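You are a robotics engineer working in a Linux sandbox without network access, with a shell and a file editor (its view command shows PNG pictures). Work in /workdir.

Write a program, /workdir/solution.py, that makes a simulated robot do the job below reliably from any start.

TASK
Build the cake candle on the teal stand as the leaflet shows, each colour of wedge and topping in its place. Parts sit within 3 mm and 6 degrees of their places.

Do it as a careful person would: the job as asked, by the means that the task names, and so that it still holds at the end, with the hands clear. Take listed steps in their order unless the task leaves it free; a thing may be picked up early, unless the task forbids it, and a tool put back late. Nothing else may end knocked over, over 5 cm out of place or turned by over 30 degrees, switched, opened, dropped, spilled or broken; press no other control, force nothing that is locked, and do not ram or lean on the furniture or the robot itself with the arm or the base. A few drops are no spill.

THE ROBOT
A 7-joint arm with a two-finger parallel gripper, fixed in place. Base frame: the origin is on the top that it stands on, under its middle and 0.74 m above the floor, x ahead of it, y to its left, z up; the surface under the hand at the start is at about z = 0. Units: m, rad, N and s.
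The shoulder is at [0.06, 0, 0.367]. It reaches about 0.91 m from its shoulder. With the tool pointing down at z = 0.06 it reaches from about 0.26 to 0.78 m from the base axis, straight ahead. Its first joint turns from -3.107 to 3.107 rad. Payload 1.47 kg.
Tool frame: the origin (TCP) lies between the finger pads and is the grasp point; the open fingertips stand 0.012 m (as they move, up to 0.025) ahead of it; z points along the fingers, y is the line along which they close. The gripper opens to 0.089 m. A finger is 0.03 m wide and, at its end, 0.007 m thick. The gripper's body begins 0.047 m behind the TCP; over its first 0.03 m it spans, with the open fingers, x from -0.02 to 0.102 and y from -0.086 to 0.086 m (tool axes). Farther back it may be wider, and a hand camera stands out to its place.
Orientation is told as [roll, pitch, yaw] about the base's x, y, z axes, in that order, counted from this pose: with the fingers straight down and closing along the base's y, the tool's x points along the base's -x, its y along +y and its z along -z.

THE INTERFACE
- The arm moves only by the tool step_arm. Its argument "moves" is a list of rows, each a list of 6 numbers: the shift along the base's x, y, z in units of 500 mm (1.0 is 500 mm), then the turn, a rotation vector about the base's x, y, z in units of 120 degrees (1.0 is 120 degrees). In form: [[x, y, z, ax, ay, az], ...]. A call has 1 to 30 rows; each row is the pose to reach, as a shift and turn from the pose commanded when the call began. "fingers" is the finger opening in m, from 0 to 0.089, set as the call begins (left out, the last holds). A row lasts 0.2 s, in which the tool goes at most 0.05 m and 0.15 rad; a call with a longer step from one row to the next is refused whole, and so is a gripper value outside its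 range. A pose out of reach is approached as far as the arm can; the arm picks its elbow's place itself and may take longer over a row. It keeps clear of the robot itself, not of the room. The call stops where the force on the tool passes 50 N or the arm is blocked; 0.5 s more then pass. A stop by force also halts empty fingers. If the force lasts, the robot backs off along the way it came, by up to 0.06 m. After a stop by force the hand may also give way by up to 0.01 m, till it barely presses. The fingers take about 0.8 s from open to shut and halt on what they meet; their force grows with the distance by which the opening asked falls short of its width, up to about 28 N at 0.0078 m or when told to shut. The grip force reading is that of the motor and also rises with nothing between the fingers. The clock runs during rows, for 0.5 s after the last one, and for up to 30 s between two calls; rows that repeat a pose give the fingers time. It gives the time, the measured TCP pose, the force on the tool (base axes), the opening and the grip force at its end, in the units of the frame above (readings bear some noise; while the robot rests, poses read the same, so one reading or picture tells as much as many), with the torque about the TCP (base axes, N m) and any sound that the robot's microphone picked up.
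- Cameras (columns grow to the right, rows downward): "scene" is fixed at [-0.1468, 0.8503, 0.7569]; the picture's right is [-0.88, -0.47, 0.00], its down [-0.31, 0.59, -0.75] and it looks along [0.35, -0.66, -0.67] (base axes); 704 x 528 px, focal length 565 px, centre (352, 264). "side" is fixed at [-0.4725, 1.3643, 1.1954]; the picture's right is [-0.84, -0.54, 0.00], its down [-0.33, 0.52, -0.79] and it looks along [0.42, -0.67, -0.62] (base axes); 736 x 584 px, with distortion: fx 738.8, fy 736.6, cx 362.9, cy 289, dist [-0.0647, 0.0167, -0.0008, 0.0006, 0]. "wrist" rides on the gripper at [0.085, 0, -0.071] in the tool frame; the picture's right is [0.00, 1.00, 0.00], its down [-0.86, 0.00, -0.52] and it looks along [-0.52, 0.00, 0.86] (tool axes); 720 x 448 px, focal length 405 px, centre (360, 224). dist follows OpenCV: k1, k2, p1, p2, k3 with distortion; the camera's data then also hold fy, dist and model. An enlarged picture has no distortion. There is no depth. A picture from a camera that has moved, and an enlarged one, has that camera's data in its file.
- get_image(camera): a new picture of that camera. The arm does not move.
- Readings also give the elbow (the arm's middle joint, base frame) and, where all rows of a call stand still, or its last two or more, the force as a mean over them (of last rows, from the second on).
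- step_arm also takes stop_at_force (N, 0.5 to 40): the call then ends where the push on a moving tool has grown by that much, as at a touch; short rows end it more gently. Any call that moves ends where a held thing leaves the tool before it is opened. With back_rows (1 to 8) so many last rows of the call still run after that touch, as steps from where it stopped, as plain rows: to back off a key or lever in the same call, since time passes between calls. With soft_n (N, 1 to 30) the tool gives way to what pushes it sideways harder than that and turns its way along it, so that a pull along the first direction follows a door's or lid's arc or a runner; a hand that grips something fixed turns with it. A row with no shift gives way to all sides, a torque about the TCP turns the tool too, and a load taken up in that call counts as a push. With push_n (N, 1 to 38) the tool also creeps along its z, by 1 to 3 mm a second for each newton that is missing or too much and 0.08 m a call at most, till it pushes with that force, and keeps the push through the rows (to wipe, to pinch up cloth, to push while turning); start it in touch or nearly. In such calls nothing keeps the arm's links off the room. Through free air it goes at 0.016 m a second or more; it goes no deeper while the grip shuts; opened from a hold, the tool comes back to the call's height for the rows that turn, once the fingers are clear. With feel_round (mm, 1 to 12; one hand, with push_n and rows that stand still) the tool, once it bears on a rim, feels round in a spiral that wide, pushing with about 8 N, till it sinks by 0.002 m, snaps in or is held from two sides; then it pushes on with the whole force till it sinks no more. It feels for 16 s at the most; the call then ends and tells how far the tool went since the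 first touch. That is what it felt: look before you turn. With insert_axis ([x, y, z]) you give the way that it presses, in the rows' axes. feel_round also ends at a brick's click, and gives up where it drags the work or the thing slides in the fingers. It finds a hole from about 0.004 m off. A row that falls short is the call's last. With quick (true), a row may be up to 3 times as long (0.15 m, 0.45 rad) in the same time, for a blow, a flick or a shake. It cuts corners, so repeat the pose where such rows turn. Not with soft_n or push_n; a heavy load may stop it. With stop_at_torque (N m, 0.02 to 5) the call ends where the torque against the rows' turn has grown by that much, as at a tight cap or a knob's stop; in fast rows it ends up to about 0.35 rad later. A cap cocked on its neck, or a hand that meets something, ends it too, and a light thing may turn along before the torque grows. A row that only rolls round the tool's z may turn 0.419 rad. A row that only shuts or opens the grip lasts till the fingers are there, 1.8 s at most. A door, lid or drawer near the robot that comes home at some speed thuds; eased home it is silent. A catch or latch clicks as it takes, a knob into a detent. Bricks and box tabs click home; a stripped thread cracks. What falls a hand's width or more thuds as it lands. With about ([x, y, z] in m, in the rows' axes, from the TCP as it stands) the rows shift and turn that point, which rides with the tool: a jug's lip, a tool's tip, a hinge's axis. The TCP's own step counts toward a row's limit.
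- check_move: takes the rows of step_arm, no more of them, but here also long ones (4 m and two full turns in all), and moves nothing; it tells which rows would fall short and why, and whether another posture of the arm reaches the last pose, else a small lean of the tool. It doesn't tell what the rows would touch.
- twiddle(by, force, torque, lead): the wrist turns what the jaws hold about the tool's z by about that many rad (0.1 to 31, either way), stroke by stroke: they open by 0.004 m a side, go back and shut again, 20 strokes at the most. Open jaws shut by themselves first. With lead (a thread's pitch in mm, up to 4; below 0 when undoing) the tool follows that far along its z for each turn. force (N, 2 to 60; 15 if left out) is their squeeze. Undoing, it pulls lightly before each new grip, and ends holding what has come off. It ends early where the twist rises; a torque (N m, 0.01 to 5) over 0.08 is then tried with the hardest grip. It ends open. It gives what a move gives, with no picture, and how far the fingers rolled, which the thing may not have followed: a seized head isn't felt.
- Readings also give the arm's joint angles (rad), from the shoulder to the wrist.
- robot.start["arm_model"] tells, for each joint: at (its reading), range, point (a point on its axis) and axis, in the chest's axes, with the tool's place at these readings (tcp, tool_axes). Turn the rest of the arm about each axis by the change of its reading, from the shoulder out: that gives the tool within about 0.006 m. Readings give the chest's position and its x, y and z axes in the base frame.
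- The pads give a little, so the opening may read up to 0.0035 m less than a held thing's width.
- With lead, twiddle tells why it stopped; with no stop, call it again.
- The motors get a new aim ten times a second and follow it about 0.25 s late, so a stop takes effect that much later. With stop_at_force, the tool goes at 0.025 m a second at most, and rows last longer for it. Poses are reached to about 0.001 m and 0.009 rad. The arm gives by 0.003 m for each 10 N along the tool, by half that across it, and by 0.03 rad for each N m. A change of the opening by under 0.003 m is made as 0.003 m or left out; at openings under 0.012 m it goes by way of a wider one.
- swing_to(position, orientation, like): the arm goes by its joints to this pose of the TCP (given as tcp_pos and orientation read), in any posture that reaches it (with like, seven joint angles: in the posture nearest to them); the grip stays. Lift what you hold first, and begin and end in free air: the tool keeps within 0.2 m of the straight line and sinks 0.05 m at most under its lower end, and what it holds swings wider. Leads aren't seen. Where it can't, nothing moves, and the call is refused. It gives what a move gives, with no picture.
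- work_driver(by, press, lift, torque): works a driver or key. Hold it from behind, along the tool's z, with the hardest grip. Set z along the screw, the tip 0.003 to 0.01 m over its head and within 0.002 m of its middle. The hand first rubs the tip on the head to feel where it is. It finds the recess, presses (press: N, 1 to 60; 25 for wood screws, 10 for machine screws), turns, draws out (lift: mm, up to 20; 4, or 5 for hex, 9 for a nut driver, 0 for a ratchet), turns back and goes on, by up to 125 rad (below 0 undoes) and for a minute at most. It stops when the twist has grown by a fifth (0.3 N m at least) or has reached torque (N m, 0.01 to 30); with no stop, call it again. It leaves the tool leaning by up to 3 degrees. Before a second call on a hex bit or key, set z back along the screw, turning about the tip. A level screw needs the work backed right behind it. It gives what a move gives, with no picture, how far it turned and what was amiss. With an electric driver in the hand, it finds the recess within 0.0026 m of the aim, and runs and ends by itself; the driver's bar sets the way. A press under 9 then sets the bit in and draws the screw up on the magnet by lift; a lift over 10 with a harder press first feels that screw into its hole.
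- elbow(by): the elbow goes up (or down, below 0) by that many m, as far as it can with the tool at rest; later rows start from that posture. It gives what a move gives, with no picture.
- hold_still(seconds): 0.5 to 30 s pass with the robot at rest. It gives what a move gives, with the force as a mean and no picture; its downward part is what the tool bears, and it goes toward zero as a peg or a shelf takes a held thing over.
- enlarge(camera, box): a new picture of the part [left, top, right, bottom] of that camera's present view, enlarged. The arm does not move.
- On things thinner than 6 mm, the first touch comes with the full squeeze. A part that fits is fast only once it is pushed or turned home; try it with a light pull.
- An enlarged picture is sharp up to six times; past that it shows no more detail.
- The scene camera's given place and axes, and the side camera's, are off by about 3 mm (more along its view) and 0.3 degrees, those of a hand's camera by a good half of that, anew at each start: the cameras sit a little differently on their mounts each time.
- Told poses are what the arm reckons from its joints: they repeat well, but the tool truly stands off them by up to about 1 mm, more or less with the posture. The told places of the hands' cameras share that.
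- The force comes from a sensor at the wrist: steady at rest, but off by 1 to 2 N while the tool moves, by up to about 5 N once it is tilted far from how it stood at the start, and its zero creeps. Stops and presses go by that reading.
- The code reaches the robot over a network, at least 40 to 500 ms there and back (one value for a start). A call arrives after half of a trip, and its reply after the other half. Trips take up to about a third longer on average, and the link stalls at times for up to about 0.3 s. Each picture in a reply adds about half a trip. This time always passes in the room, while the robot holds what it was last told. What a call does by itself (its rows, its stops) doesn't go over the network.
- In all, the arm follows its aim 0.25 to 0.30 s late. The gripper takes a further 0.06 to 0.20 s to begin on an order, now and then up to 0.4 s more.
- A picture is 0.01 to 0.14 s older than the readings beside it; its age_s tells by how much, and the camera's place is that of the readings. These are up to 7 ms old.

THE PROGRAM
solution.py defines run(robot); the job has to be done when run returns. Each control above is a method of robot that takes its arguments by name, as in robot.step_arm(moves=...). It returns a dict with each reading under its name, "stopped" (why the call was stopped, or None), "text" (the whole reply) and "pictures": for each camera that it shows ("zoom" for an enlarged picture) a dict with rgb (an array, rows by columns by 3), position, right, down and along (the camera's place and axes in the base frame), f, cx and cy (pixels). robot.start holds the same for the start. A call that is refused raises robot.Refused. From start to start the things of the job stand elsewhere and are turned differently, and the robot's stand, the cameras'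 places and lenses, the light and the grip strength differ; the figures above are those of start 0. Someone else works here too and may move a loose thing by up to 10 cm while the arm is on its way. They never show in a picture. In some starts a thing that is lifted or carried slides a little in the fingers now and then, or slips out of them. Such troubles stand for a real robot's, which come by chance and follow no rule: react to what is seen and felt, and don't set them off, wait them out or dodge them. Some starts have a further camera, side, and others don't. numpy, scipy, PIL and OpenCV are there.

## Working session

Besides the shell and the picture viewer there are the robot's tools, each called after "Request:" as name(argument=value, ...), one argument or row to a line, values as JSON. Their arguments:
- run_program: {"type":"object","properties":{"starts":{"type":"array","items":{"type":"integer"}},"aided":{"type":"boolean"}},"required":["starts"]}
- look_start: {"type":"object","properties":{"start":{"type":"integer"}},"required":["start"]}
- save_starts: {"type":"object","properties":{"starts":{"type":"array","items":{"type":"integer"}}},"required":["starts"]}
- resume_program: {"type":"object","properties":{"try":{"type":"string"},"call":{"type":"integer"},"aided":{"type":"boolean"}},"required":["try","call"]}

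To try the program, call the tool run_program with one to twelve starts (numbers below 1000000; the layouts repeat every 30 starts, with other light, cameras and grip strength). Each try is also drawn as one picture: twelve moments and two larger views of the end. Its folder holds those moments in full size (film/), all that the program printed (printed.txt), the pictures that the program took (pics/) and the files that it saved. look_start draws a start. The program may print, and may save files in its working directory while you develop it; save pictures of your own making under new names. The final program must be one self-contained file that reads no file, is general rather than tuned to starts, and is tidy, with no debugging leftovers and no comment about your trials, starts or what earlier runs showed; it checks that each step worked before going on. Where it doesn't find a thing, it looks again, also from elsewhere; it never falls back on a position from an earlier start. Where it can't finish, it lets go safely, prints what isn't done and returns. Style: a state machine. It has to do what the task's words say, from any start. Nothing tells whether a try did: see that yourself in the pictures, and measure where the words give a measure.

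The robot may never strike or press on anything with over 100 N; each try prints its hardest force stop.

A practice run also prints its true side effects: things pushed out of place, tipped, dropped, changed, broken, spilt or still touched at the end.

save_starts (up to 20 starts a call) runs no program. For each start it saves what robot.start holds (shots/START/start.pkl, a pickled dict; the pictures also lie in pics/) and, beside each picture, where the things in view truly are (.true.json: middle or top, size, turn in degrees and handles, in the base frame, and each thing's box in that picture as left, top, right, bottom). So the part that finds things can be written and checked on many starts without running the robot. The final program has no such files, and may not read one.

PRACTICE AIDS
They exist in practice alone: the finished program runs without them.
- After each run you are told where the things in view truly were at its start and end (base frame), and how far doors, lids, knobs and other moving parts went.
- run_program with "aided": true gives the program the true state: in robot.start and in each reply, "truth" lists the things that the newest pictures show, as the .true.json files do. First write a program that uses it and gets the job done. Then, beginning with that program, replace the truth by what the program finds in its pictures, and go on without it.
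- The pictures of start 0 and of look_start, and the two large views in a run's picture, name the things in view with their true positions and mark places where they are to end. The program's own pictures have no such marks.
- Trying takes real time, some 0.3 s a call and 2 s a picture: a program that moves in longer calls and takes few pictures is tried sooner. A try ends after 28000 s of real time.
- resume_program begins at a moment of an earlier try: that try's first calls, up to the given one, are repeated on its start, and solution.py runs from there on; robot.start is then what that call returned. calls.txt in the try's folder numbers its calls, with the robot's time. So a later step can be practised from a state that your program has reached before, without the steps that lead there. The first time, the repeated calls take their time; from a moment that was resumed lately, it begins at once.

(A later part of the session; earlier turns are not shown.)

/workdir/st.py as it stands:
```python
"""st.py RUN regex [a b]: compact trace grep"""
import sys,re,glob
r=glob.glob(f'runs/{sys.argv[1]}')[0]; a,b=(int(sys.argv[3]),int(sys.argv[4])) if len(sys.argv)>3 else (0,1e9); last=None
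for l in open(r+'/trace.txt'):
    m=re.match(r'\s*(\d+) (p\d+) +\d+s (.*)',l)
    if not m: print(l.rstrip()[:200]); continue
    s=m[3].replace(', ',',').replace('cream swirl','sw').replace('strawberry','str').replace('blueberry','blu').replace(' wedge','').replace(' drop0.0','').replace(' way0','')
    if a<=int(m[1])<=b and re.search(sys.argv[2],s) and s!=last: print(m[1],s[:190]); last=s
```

Request:
run_program(
  starts=[240,241,242,243,244,245,258,252],
  aided=true,
)

```text
start 240: the program ran to its end; ended at 1016 s after 496 calls; force stops 0; side effects: none; picture: runs/024_start240/film.png
truly, at the start (base frame, m): pink wax cake wedge middle [0.205, 0.555, 0.024], turned -121.0 degrees; wax strawberry middle [0.353, -0.01, 0.018], turned 162.0 degrees; brown wax cake wedge middle [0.356, 0.331, 0.024], turned -162.0 degrees; wax cream swirl middle [0.327, 0.406, 0.017], turned -137.0 degrees; yellow wax cake wedge middle [0.241, 0.337, 0.024], turned 123.0 degrees; wax blueberry middle [0.401, 0.255, 0.013], turned 154.0 degrees; pink wax cake wedge middle [0.558, -0.169, 0.024], turned -116.0 degrees; wax strawberry middle [0.435, 0.364, 0.018], turned 62.0 degrees; brown wax cake wedge middle [0.118, 0.262, 0.024], turned 116.0 degrees; wax cream swirl middle [0.236, -0.132, 0.017], turned -75.0 degrees; yellow wax cake wedge middle [0.33, -0.187, 0.024], turned -56.0 degrees; wax blueberry middle [0.267, 0.048, 0.013], turned -40.0 degrees; cream centre candle middle [0.34, 0.501, 0.045], turned 116.0 degrees; purple wax flower middle [0.187, -0.038, 0.007], turned -158.0 degrees; green dinner candle middle [0.33, 0.596, 0.067], turned -90.0 degrees; teal cake stand middle [0.27, 0.18, 0.018], turned -90.0 degrees
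truly, at the end (base frame, m): pink wax cake wedge middle [0.316, 0.18, 0.054], turned 1.0 degrees; wax strawberry middle [0.323, 0.18, 0.079], turned -3.0 degrees; brown wax cake wedge middle [0.294, 0.221, 0.054], turned 60.0 degrees; wax cream swirl middle [0.244, 0.135, 0.078], turned 7.0 degrees; yellow wax cake wedge middle [0.247, 0.219, 0.054], turned 120.0 degrees; wax blueberry middle [0.244, 0.224, 0.074], turned -26.0 degrees; pink wax cake wedge middle [0.223, 0.179, 0.054], turned -180.0 degrees; wax strawberry middle [0.218, 0.179, 0.079], turned 138.0 degrees; brown wax cake wedge middle [0.246, 0.14, 0.054], turned -120.0 degrees; wax cream swirl middle [0.296, 0.226, 0.078], turned 14.0 degrees; yellow wax cake wedge middle [0.293, 0.14, 0.054], turned -60.0 degrees; wax blueberry middle [0.297, 0.135, 0.074], turned -71.0 degrees; cream centre candle middle [0.271, 0.18, 0.075], turned -19.0 degrees; purple wax flower middle [0.27, 0.18, 0.105], turned 29.0 degrees; teal cake stand middle [0.27, 0.18, 0.018], turned -90.0 degrees; leaflet middle [0.574, 0.18, 0.133], turned -90.0 degrees
The cake is built.

start 241: the program ran to its end; ended at 853 s after 444 calls; force stops 0; side effects: none; picture: runs/024_start241/film.png
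truly, at the start (base frame, m): pink wax cake wedge middle [0.302, 0.598, 0.024], turned -178.0 degrees; wax strawberry middle [0.446, 0.445, 0.018], turned -89.0 degrees; brown wax cake wedge middle [0.336, 0.173, 0.024], turned -170.0 degrees; wax cream swirl middle [0.055, 0.289, 0.017], turned 147.0 degrees; yellow wax cake wedge middle [0.406, 0.569, 0.024], turned -47.0 degrees; wax blueberry middle [0.465, 0.203, 0.013], turned -155.0 degrees; pink wax cake wedge middle [0.191, 0.108, 0.024], turned -172.0 degrees; wax strawberry middle [0.355, 0.271, 0.012], turned -89.0 degrees; brown wax cake wedge middle [0.078, 0.535, 0.024], turned 151.0 degrees; wax cream swirl middle [0.466, 0.153, 0.011], turned -70.0 degrees; yellow wax cake wedge middle [0.104, 0.371, 0.024], turned -51.0 degrees; wax blueberry middle [0.464, 0.071, 0.013], turned 147.0 degrees; cream centre candle middle [0.196, 0.799, 0.045], turned -2.0 degrees; purple wax flower middle [0.242, 0.267, 0.007], turned 20.0 degrees; teal cake stand middle [0.27, 0.43, 0.018], turned -90.0 degrees
truly, at the end (base frame, m): pink wax cake wedge middle [0.224, 0.429, 0.054], turned 180.0 degrees; wax strawberry middle [0.321, 0.43, 0.079], turned -35.0 degrees; brown wax cake wedge middle [0.293, 0.469, 0.054], turned 60.0 degrees; wax cream swirl middle [0.296, 0.475, 0.078], turned 165.0 degrees; yellow wax cake wedge middle [0.294, 0.39, 0.054], turned -60.0 degrees; wax blueberry middle [0.244, 0.475, 0.074], turned 175.0 degrees; pink wax cake wedge middle [0.315, 0.43, 0.054], turned 0.0 degrees; wax strawberry middle [0.219, 0.429, 0.079], turned 46.0 degrees; brown wax cake wedge middle [0.247, 0.388, 0.054], turned -119.0 degrees; wax cream swirl middle [0.244, 0.383, 0.078], turned 17.0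 degrees; yellow wax cake wedge middle [0.246, 0.469, 0.054], turned 120.0 degrees; wax blueberry middle [0.297, 0.384, 0.074], turned -63.0 degrees; cream centre candle middle [0.27, 0.43, 0.075], turned -138.0 degrees; purple wax flower middle [0.27, 0.43, 0.105], turned 29.0 degrees; teal cake stand middle [0.27, 0.43, 0.018], turned -90.0 degrees; topping rack middle [0.41, 0.23, 0.009], turned -90.0 degrees
The cake is built.

start 242: the program ran to its end; ended at 846 s after 431 calls; force stops 0; side effects: none; picture: runs/024_start242/film.png
truly, at the start (base frame, m): pink wax cake wedge middle [0.182, 0.626, 0.024], turned 19.0 degrees; wax strawberry middle [0.509, 0.217, 0.018], turned -3.0 degrees; brown wax cake wedge middle [0.133, 0.282, 0.024], turned -17.0 degrees; wax cream swirl middle [0.433, 0.626, 0.017], turned -73.0 degrees; yellow wax cake wedge middle [0.207, 0.762, 0.024], turned 54.0 degrees; wax blueberry middle [0.412, 0.476, 0.013], turned -140.0 degrees; pink wax cake wedge middle [0.33, 0.264, 0.024], turned 161.0 degrees; wax strawberry middle [0.372, 0.045, 0.018], turned 159.0 degrees; brown wax cake wedge middle [0.281, 0.66, 0.024], turned -11.0 degrees; wax cream swirl middle [0.215, 0.156, 0.017], turned 58.0 degrees; yellow wax cake wedge middle [0.139, 0.454, 0.024], turned 176.0 degrees; wax blueberry middle [0.235, 0.353, 0.013], turned 140.0 degrees; cream centre candle middle [0.353, 0.627, 0.045], turned 8.0 degrees; purple wax flower middle [0.539, 0.161, 0.007], turned -64.0 degrees; topping rack middle [0.41, 0.28, 0.009], turned -90.0 degrees; teal cake stand middle [0.27, 0.48, 0.018], turned -90.0 degrees
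truly, at the end (base frame, m): pink wax cake wedge middle [0.224, 0.48, 0.054], turned 180.0 degrees; wax strawberry middle [0.217, 0.48, 0.079], turned -35.0 degrees; brown wax cake wedge middle [0.246, 0.44, 0.054], turned -120.0 degrees; wax cream swirl middle [0.243, 0.434, 0.078], turned 91.0 degrees; yellow wax cake wedge middle [0.247, 0.519, 0.054], turned 120.0 degrees; wax blueberry middle [0.244, 0.525, 0.074], turned -95.0 degrees; pink wax cake wedge middle [0.316, 0.479, 0.054], turned 0.0 degrees; wax strawberry middle [0.322, 0.479, 0.079], turned 85.0 degrees; brown wax cake wedge middle [0.293, 0.521, 0.054], turned 61.0 degrees; wax cream swirl middle [0.296, 0.526, 0.078], turned 59.0 degrees; yellow wax cake wedge middle [0.294, 0.44, 0.054], turned -60.0 degrees; wax blueberry middle [0.297, 0.435, 0.074], turned 34.0 degrees; cream centre candle middle [0.27, 0.479, 0.075], turned -141.0 degrees; purple wax flower middle [0.271, 0.478, 0.105], turned -149.0 degrees; teal cake stand middle [0.27, 0.48, 0.018], turned -90.0 degrees; topping rack middle [0.41, 0.28, 0.009], turned -90.0 degrees
The cake is built.

start 243: the program ran to its end; ended at 1003 s after 429 calls; force stops 0; side effects: none; picture: runs/024_start243/film.png
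truly, at the start (base frame, m): pink wax cake wedge middle [0.468, 0.368, 0.024], turned -88.0 degrees; wax strawberry middle [0.503, 0.071, 0.012], turned -13.0 degrees; brown wax cake wedge middle [0.328, 0.31, 0.024], turned 20.0 degrees; wax cream swirl middle [0.639, 0.157, 0.017], turned -118.0 degrees; yellow wax cake wedge middle [0.628, 0.478, 0.024], turned 99.0 degrees; wax blueberry middle [0.407, -0.25, 0.013], turned 26.0 degrees; pink wax cake wedge middle [0.29, 0.173, 0.024], turned -101.0 degrees; wax strawberry middle [0.391, -0.043, 0.018], turned -48.0 degrees; brown wax cake wedge middle [0.634, 0.281, 0.024], turned -110.0 degrees; wax cream swirl middle [0.232, -0.1, 0.017], turned -170.0 degrees; yellow wax cake wedge middle [0.371, 0.039, 0.024], turned -122.0 degrees; wax blueberry middle [0.406, -0.179, 0.013], turned 133.0 degrees; cream centre candle middle [0.821, 0.282, 0.045], turned -116.0 degrees; purple wax flower middle [0.347, -0.079, 0.007], turned -39.0 degrees; topping rack middle [0.453, -0.056, 0.009], turned -135.0 degrees; leaflet middle [0.683, -0.03, 0.133], turned -132.0 degrees
truly, at the end (base frame, m): pink wax cake wedge middle [0.528, 0.151, 0.054], turned -45.0 degrees; wax strawberry middle [0.458, 0.222, 0.079], turned -127.0 degrees; brown wax cake wedge middle [0.451, 0.172, 0.054], turned -165.0 degrees; wax cream swirl middle [0.546, 0.198, 0.078], turned -101.0 degrees; yellow wax cake wedge middle [0.507, 0.229, 0.054], turned 76.0 degrees; wax blueberry middle [0.481, 0.133, 0.074], turned -155.0 degrees; pink wax cake wedge middle [0.462, 0.217, 0.054], turned 135.0 degrees; wax strawberry middle [0.532, 0.147, 0.079], turned 12.0 degrees; brown wax cake wedge middle [0.54, 0.196, 0.054], turned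 16.0 degrees; wax cream swirl middle [0.445, 0.171, 0.078], turned 56.0 degrees; yellow wax cake wedge middle [0.483, 0.14, 0.054], turned -105.0 degrees; wax blueberry middle [0.508, 0.235, 0.074], turned -139.0 degrees; cream centre candle middle [0.495, 0.184, 0.075], turned 109.0 degrees; purple wax flower middle [0.495, 0.185, 0.105], turned -75.0 degrees; teal cake stand middle [0.495, 0.184, 0.018], turned -135.0 degrees; topping rack middle [0.452, -0.057, 0.009], turned -135.0 degrees
The cake is built.

start 244: the program ran to its end; ended at 1040 s after 437 calls; force stops 0; side effects: none; picture: runs/024_start244/film.png
truly, at the start (base frame, m): pink wax cake wedge middle [0.586, 0.005, 0.024], turned 151.0 degrees; wax strawberry middle [0.313, -0.298, 0.018], turned 28.0 degrees; brown wax cake wedge middle [0.404, 0.268, 0.024], turned 34.0 degrees; wax cream swirl middle [0.28, -0.026, 0.017], turned -96.0 degrees; yellow wax cake wedge middle [0.747, 0.146, 0.024], turned 10.0 degrees; wax blueberry middle [0.3, 0.083, 0.013], turned 147.0 degrees; pink wax cake wedge middle [0.227, 0.106, 0.024], turned -144.0 degrees; wax strawberry middle [0.67, 0.118, 0.018], turned -115.0 degrees; brown wax cake wedge middle [0.663, 0.236, 0.024], turned 123.0 degrees; wax cream swirl middle [0.28, -0.109, 0.017], turned -139.0 degrees; yellow wax cake wedge middle [0.393, -0.063, 0.024], turned -14.0 degrees; wax blueberry middle [0.341, 0.012, 0.013], turned 85.0 degrees; cream centre candle middle [0.343, 0.165, 0.045], turned 110.0 degrees; purple wax flower middle [0.355, -0.371, 0.007], turned -130.0 degrees; leaflet middle [0.66, -0.152, 0.133], turned -138.0 degrees; topping rack middle [0.417, -0.163, 0.009], turned -135.0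 degrees
truly, at the end (base frame, m): pink wax cake wedge middle [0.492, 0.046, 0.054], turned -45.0 degrees; wax strawberry middle [0.497, 0.042, 0.079], turned -92.0 degrees; brown wax cake wedge middle [0.415, 0.066, 0.054], turned -165.0 degrees; wax cream swirl middle [0.51, 0.091, 0.078], turned -51.0 degrees; yellow wax cake wedge middle [0.471, 0.123, 0.054], turned 75.0 degrees; wax blueberry middle [0.473, 0.129, 0.074], turned -169.0 degrees; pink wax cake wedge middle [0.427, 0.11, 0.054], turned 135.0 degrees; wax strawberry middle [0.423, 0.114, 0.079], turned 81.0 degrees; brown wax cake wedge middle [0.504, 0.09, 0.054], turned 15.0 degrees; wax cream swirl middle [0.409, 0.065, 0.078], turned -91.0 degrees; yellow wax cake wedge middle [0.448, 0.033, 0.054], turned -105.0 degrees; wax blueberry middle [0.446, 0.028, 0.074], turned 56.0 degrees; cream centre candle middle [0.459, 0.078, 0.075], turned -70.0 degrees; purple wax flower middle [0.459, 0.078, 0.105], turned -136.0 degrees; teal cake stand middle [0.46, 0.078, 0.018], turned -135.0 degrees; topping rack middle [0.417, -0.163, 0.009], turned -135.0 degrees
The cake is built.

start 245: the program ran to its end; ended at 1183 s after 583 calls; force stops 0; side effects: none; picture: runs/024_start245/film.png
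truly, at the start (base frame, m): pink wax cake wedge middle [0.454, 0.355, 0.024], turned 50.0 degrees; wax strawberry middle [0.322, -0.267, 0.012], turned 59.0 degrees; brown wax cake wedge middle [0.186, 0.072, 0.024], turned -63.0 degrees; wax cream swirl middle [0.48, -0.107, 0.011], turned -72.0 degrees; yellow wax cake wedge middle [0.745, 0.17, 0.024], turned 43.0 degrees; wax blueberry middle [0.218, -0.209, 0.013], turned 124.0 degrees; pink wax cake wedge middle [0.192, -0.143, 0.024], turned 58.0 degrees; wax strawberry middle [0.393, -0.267, 0.018], turned 114.0 degrees; brown wax cake wedge middle [0.574, 0.188, 0.024], turned -121.0 degrees; wax cream swirl middle [0.299, -0.119, 0.017], turned 131.0 degrees; yellow wax cake wedge middle [0.34, -0.064, 0.024], turned -128.0 degrees; wax blueberry middle [0.521, 0.01, 0.013], turned -99.0 degrees; cream centre candle middle [0.594, 0.32, 0.045], turned -173.0 degrees; purple wax flower middle [0.606, 0.073, 0.007], turned 33.0 degrees; teal cake stand middle [0.424, 0.113, 0.018], turned -135.0 degrees; green dinner candle middle [0.761, 0.365, 0.067], turned -135.0 degrees
truly, at the end (base frame, m): pink wax cake wedge middle [0.392, 0.147, 0.054], turned 135.0 degrees; wax strawberry middle [0.462, 0.076, 0.079], turned 144.0 degrees; brown wax cake wedge middle [0.469, 0.126, 0.054], turned 15.0 degrees; wax cream swirl middle [0.374, 0.101, 0.078], turned -117.0 degrees; yellow wax cake wedge middle [0.412, 0.069, 0.054], turned -105.0 degrees; wax blueberry middle [0.411, 0.063, 0.074], turned 153.0 degrees; pink wax cake wedge middle [0.458, 0.081, 0.054], turned -45.0 degrees; wax strawberry middle [0.387, 0.151, 0.079], turned 70.0 degrees; brown wax cake wedge middle [0.38, 0.102, 0.054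], turned -165.0 degrees; wax cream swirl middle [0.475, 0.127, 0.078], turned 25.0 degrees; yellow wax cake wedge middle [0.435, 0.159, 0.054], turned 76.0 degrees; wax blueberry middle [0.437, 0.165, 0.074], turned -54.0 degrees; cream centre candle middle [0.425, 0.114, 0.075], turned -172.0 degrees; purple wax flower middle [0.424, 0.114, 0.105], turned 107.0 degrees; teal cake stand middle [0.424, 0.113, 0.018], turned -135.0 degrees; leaflet middle [0.639, -0.102, 0.133], turned -135.0 degrees
The cake is built.

start 258: the program ran to its end; ended at 1071 s after 314 calls; force stops 0; side effects: none; picture: runs/024_start258/film.png
truly, at the start (base frame, m): pink wax cake wedge middle [0.439, -0.333, 0.024], turned -61.0 degrees; wax strawberry middle [0.656, -0.397, 0.018], turned -9.0 degrees; brown wax cake wedge middle [0.354, -0.09, 0.024], turned -76.0 degrees; wax cream swirl middle [0.43, 0.064, 0.017], turned -12.0 degrees; yellow wax cake wedge middle [0.323, -0.337, 0.024], turned 36.0 degrees; wax blueberry middle [0.57, -0.177, 0.009], turned -51.0 degrees; pink wax cake wedge middle [0.697, -0.3, 0.024], turned -144.0 degrees; wax strawberry middle [0.616, -0.344, 0.018], turned -143.0 degrees; brown wax cake wedge middle [0.257, 0.048, 0.024], turned 116.0 degrees; wax cream swirl middle [0.526, -0.319, 0.017], turned -138.0 degrees; yellow wax cake wedge middle [0.87, -0.22, 0.024], turned 88.0 degrees; wax blueberry middle [0.566, -0.27, 0.013], turned -3.0 degrees; cream centre candle middle [0.332, 0.149, 0.045], turned -139.0 degrees; purple wax flower middle [0.375, -0.243, 0.007], turned -163.0 degrees; teal cake stand middle [0.488, -0.177, 0.018], turned -45.0 degrees; leaflet middle [0.718, 0.025, 0.133], turned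 -48.0 degrees
truly, at the end (base frame, m): pink wax cake wedge middle [0.455, -0.209, 0.054], turned -135.0 degrees; wax strawberry middle [0.656, -0.397, 0.018], turned -9.0 degrees; brown wax cake wedge middle [0.475, -0.132, 0.054], turned 105.0 degrees; wax cream swirl middle [0.43, 0.064, 0.017], turned -12.0 degrees; yellow wax cake wedge middle [0.533, -0.189, 0.054], turned -15.0 degrees; wax blueberry middle [0.57, -0.177, 0.009], turned -51.0 degrees; pink wax cake wedge middle [0.521, -0.143, 0.054], turned 45.0 degrees; wax strawberry middle [0.616, -0.344, 0.018], turned -143.0 degrees; brown wax cake wedge middle [0.5, -0.222, 0.054], turned -75.0 degrees; wax cream swirl middle [0.526, -0.319, 0.017], turned -138.0 degrees; yellow wax cake wedge middle [0.876, -0.213, 0.024], turned 109.0 degrees; wax blueberry middle [0.566, -0.27, 0.013], turned -3.0 degrees; cream centre candle middle [0.332, 0.149, 0.045], turned -139.0 degrees; purple wax flower middle [0.375, -0.243, 0.007], turned -163.0 degrees; teal cake stand middle [0.488, -0.177, 0.018], turned -45.0 degrees; leaflet middle [0.718, 0.025, 0.133], turned -48.0 degrees
Not done: a strawberry of step 5 is not in its place.
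Not done: a cream swirl of step 5 is not in its place.
Not done: a blueberry of step 5 is not in its place.
Not done: a strawberry of step 5 is not in its place.
Not done: a cream swirl of step 5 is not in its place.
Not done: a yellow wedge of step 3 is not in its place.
Not done: a blueberry of step 5 is not in its place.
Not done: a candle of step 4 is not in its place.
Not done: a flower of step 6 is not in its place.

start 252: the program ran to its end; ended at 842 s after 401 calls; force stops 0; side effects: none; picture: runs/024_start252/film.png
truly, at the start (base frame, m): pink wax cake wedge middle [0.748, 0.339, 0.024], turned 13.0 degrees; wax strawberry middle [0.22, 0.078, 0.018], turned -135.0 degrees; brown wax cake wedge middle [0.396, 0.358, 0.024], turned 157.0 degrees; wax cream swirl middle [0.295, 0.056, 0.017], turned 175.0 degrees; yellow wax cake wedge middle [0.522, 0.467, 0.024], turned -135.0 degrees; wax blueberry middle [0.349, -0.015, 0.013], turned -8.0 degrees; pink wax cake wedge middle [0.228, -0.129, 0.024], turned 64.0 degrees; wax strawberry middle [0.613, 0.281, 0.018], turned -76.0 degrees; brown wax cake wedge middle [0.566, 0.126, 0.024], turned 25.0 degrees; wax cream swirl middle [0.307, 0.26, 0.017], turned -73.0 degrees; yellow wax cake wedge middle [0.392, 0.072, 0.024], turned -105.0 degrees; wax blueberry middle [0.303, 0.327, 0.013], turned -69.0 degrees; cream centre candle middle [0.641, 0.374, 0.045], turned -149.0 degrees; purple wax flower middle [0.196, 0.13, 0.007], turned -63.0 degrees; teal cake stand middle [0.46, 0.219, 0.018], turned -135.0 degrees
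truly, at the end (base frame, m): pink wax cake wedge middle [0.492, 0.187, 0.054], turned -45.0 degrees; wax strawberry middle [0.496, 0.184, 0.079], turned -180.0 degrees; brown wax cake wedge middle [0.505, 0.231, 0.054], turned 15.0 degrees; wax cream swirl middle [0.51, 0.232, 0.078], turned -171.0 degrees; yellow wax cake wedge middle [0.448, 0.174, 0.054], turned -104.0 degrees; wax blueberry middle [0.473, 0.27, 0.074], turned -53.0 degrees; pink wax cake wedge middle [0.427, 0.252, 0.054], turned 136.0 degrees; wax strawberry middle [0.423, 0.256, 0.079], turned 14.0 degrees; brown wax cake wedge middle [0.415, 0.207, 0.054], turned -165.0 degrees; wax cream swirl middle [0.41, 0.205, 0.078], turned 169.0 degrees; yellow wax cake wedge middle [0.472, 0.264, 0.054], turned 75.0 degrees; wax blueberry middle [0.447, 0.168, 0.074], turned 81.0 degrees; cream centre candle middle [0.46, 0.22, 0.075], turned -133.0 degrees; purple wax flower middle [0.46, 0.22, 0.105], turned 166.0 degrees; teal cake stand middle [0.46, 0.219, 0.018], turned -135.0 degrees; topping rack middle [0.417, -0.021, 0.009], turned -135.0 degrees
The cake is built.
```

```bash
cd /workdir && python3 score.py 024; python3 st.py '024_start258' 'yellow \[8|TOUCH|grip|near|SLIP|STOP|REFUSED|no route|gone' | cut -c1-200 | head -90
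```

```text
024_start240 L0 OK (worst 1.3mm 1deg) | align1 inspe21 searc0 appro21 grip21 carry24 relea21 stop0 ref0  1015s 203s
024_start241 L1 OK (worst 2.0mm 1deg) | align1 inspe14 searc0 appro20 grip20 carry20 relea20 stop0 ref0  853s 160s
024_start242 L2 OK (worst 2.2mm 1deg) | align1 inspe16 searc0 appro19 grip18 carry22 relea18 stop0 ref0  845s 159s
024_start243 L3 OK (worst 1.3mm 1deg) | align1 inspe17 searc0 appro19 grip19 carry19 relea19 stop0 ref0  1001s 212s
024_start244 L4 OK (worst 1.0mm 1deg) | align1 inspe15 searc0 appro20 grip20 carry21 relea20 stop0 ref0  1037s 171s
024_start245 L5 OK (worst 1.8mm 2deg) | align1 inspe23 searc0 appro25 grip24 carry29 relea24 stop0 ref1  1181s 200s
024_start252 L12 OK (worst 1.9mm 1deg) | align1 inspe11 searc0 appro19 grip18 carry18 relea18 stop0 ref0  841s 156s
024_start258 L18 BAD strawberry 218.7mm 0deg; swirl 112.9mm 0deg; blueberry 73.6mm 82deg; strawberry 231.4mm 0deg; swirl 205.2mm 0deg; yellow wax 92.8mm 180deg; blueberry 148.0mm 82deg; centre candle 362.6mm 0deg; flower 163.5mm 2deg (worst 1.4mm 0deg) | align1 inspe15 searc37 appro7 grip6 carry5 relea5 stop1 ref0  1070s 625s
20 found <yellow [868,-219,24] t0 y88 ERR [-1.7,0.9,-0.5] t0 dy-0.3>
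27 near True room 15.00
31 grip 47.60 48.00 [0.4,-0.56,-0.56]
44 near True room 12.37
48 grip 47.60 48.00 [-0.05,0.62,0.82]
58 plan <yellow [868,-219,24] t0 y88 ERR [-1.7,0.9,-0.5] t0 dy-0.3> 4 None None
61 relocate 3 0.88 0.94 1 <yellow [870,-220,24] t0 y88 ERR [0.1,-0.0,-0.5] t0 dy-0.0>
66 near True room 15.00
70 grip 47.60 48.00 [0.05,-0.07,0.44]
84 near True room 15.00
88 grip 47.60 48.00 [-0.36,0.71,-0.66]
102 near True room 15.00
106 grip 47.60 48.00 [-0.37,0.59,0.04]
116 plan <yellow [870,-220,24] t0 y88 ERR [0.1,-0.0,-0.5] t0 dy-0.0> 10 None <cost15.2 w56 op63 place60 goal [324,-372,0] t0>
122 relocate 2 0.96 0.94 1 <yellow [870,-220,24] t0 y88 ERR [-0.3,-0.2,-0.5] t0 dy0.2>
122 near True room 1.47
126 STOPPED step_arm stopped in row 3: the held thing left the tool; the commanded pose is now the measured one
126 grip 47.60 55.77 [-0.99,0.43,-0.89]
128 plan <yellow [870,-220,24] t0 y88 ERR [-0.3,-0.2,-0.5] t0 dy0.2> 10 None <cost14.1 w56 op63 place60 goal [324,-372,0] t0>
131 relocate 1 0.94 0.94 1 <yellow [876,-214,24] t0 y109 ERR [0.3,-0.7,-0.5] t0 dy0.4>
131 near False room -1000.00
131 plan <yellow [876,-214,24] t0 y109 ERR [0.3,-0.7,-0.5] t0 dy0.4> 10 None None
134 relocate 2 0.94 0.94 1 <yellow [876,-212,24] t0 y109 ERR [0.4,0.7,-0.5] t0 dy-0.0>
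134 plan <yellow [876,-212,24] t0 y109 ERR [0.4,0.7,-0.5] t0 dy-0.0> 10 None None
137 relocate 3 0.96 0.92 1 <yellow [876,-214,24] t0 y109 ERR [0.3,-0.7,-0.5] t0 dy0.4>
137 plan <yellow [876,-214,24] t0 y109 ERR [0.3,-0.7,-0.5] t0 dy0.4> 10 None None
140 found <yellow [876,-213,24] t0 y109 ERR [-0.0,-0.4,-0.5] t0 dy0.1>
140 plan <yellow [876,-213,24] t0 y109 ERR [-0.0,-0.4,-0.5] t0 dy0.1> 10 None None
143 relocate 2 0.88 0.94 1 <yellow [876,-212,24] t0 y109 ERR [0.4,0.8,-0.5] t0 dy0.1>
143 plan <yellow [876,-212,24] t0 y109 ERR [0.4,0.8,-0.5] t0 dy0.1> 10 None None
146 relocate 2 0.95 0.92 1 <yellow [876,-214,24] t0 y109 ERR [0.3,-0.8,-0.5] t0 dy0.4>
146 plan <yellow [876,-214,24] t0 y109 ERR [0.3,-0.8,-0.5] t0 dy0.4> 10 None None
149 relocate 3 0.96 0.92 1 <yellow [876,-214,24] t0 y110 ERR [-0.1,-0.7,-0.5] t0 dy0.6>
149 plan <yellow [876,-214,24] t0 y110 ERR [-0.1,-0.7,-0.5] t0 dy0.6> 10 None None
152 relocate 3 0.96 0.92 1 <yellow [876,-214,24] t0 y109 ERR [0.1,-0.5,-0.5] t0 dy0.4>
152 plan <yellow [876,-214,24] t0 y109 ERR [0.1,-0.5,-0.5] t0 dy0.4> 10 None None
210 found <yellow [876,-213,23] t0 y109 ERR [0.1,-0.5,-0.5] t0 dy0.1>
210 plan <yellow [876,-213,23] t0 y109 ERR [0.1,-0.5,-0.5] t0 dy0.1> 10 None None
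213 relocate 2 0.89 0.94 1 <yellow [876,-212,24] t0 y109 ERR [0.3,0.6,-0.5] t0 dy0.1>
213 plan <yellow [876,-212,24] t0 y109 ERR [0.3,0.6,-0.5] t0 dy0.1> 10 None None
217 relocate 2 0.95 0.92 1 <yellow [876,-214,24] t0 y109 ERR [0.2,-0.7,-0.5] t0 dy0.4>
217 plan <yellow [876,-214,24] t0 y109 ERR [0.2,-0.7,-0.5] t0 dy0.4> 10 None None
220 relocate 2 0.95 0.92 1 <yellow [876,-214,24] t0 y109 ERR [0.1,-0.8,-0.5] t0 dy0.3>
220 plan <yellow [876,-214,24] t0 y109 ERR [0.1,-0.8,-0.5] t0 dy0.3> 10 None None
223 relocate 2 0.95 0.92 1 <yellow [876,-214,24] t0 y109 ERR [0.1,-0.6,-0.5] t0 dy0.2>
223 plan <yellow [876,-214,24] t0 y109 ERR [0.1,-0.6,-0.5] t0 dy0.2> 10 None None
226 found <yellow [876,-213,24] t0 y109 ERR [0.1,-0.3,-0.5] t0 dy0.2>
226 plan <yellow [876,-213,24] t0 y109 ERR [0.1,-0.3,-0.5] t0 dy0.2> 10 None None
229 relocate 2 0.87 0.94 1 <yellow [876,-212,24] t0 y109 ERR [0.3,0.9,-0.5] t0 dy0.2>
229 plan <yellow [876,-212,24] t0 y109 ERR [0.3,0.9,-0.5] t0 dy0.2> 10 None None
232 relocate 2 0.93 0.92 1 <yellow [877,-214,24] t0 y110 ERR [0.6,-0.8,-0.5] t0 dy0.7>
232 plan <yellow [877,-214,24] t0 y110 ERR [0.6,-0.8,-0.5] t0 dy0.7> 10 None None
235 relocate 2 0.95 0.92 1 <yellow [876,-213,24] t0 y109 ERR [0.1,-0.5,-0.5] t0 dy0.2>
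235 plan <yellow [876,-213,24] t0 y109 ERR [0.1,-0.5,-0.5] t0 dy0.2> 10 None None
238 relocate 3 0.96 0.92 1 <yellow [876,-214,24] t0 y109 ERR [0.2,-0.5,-0.5] t0 dy0.3>
238 plan <yellow [876,-214,24] t0 y109 ERR [0.2,-0.5,-0.5] t0 dy0.3> 10 None None
```

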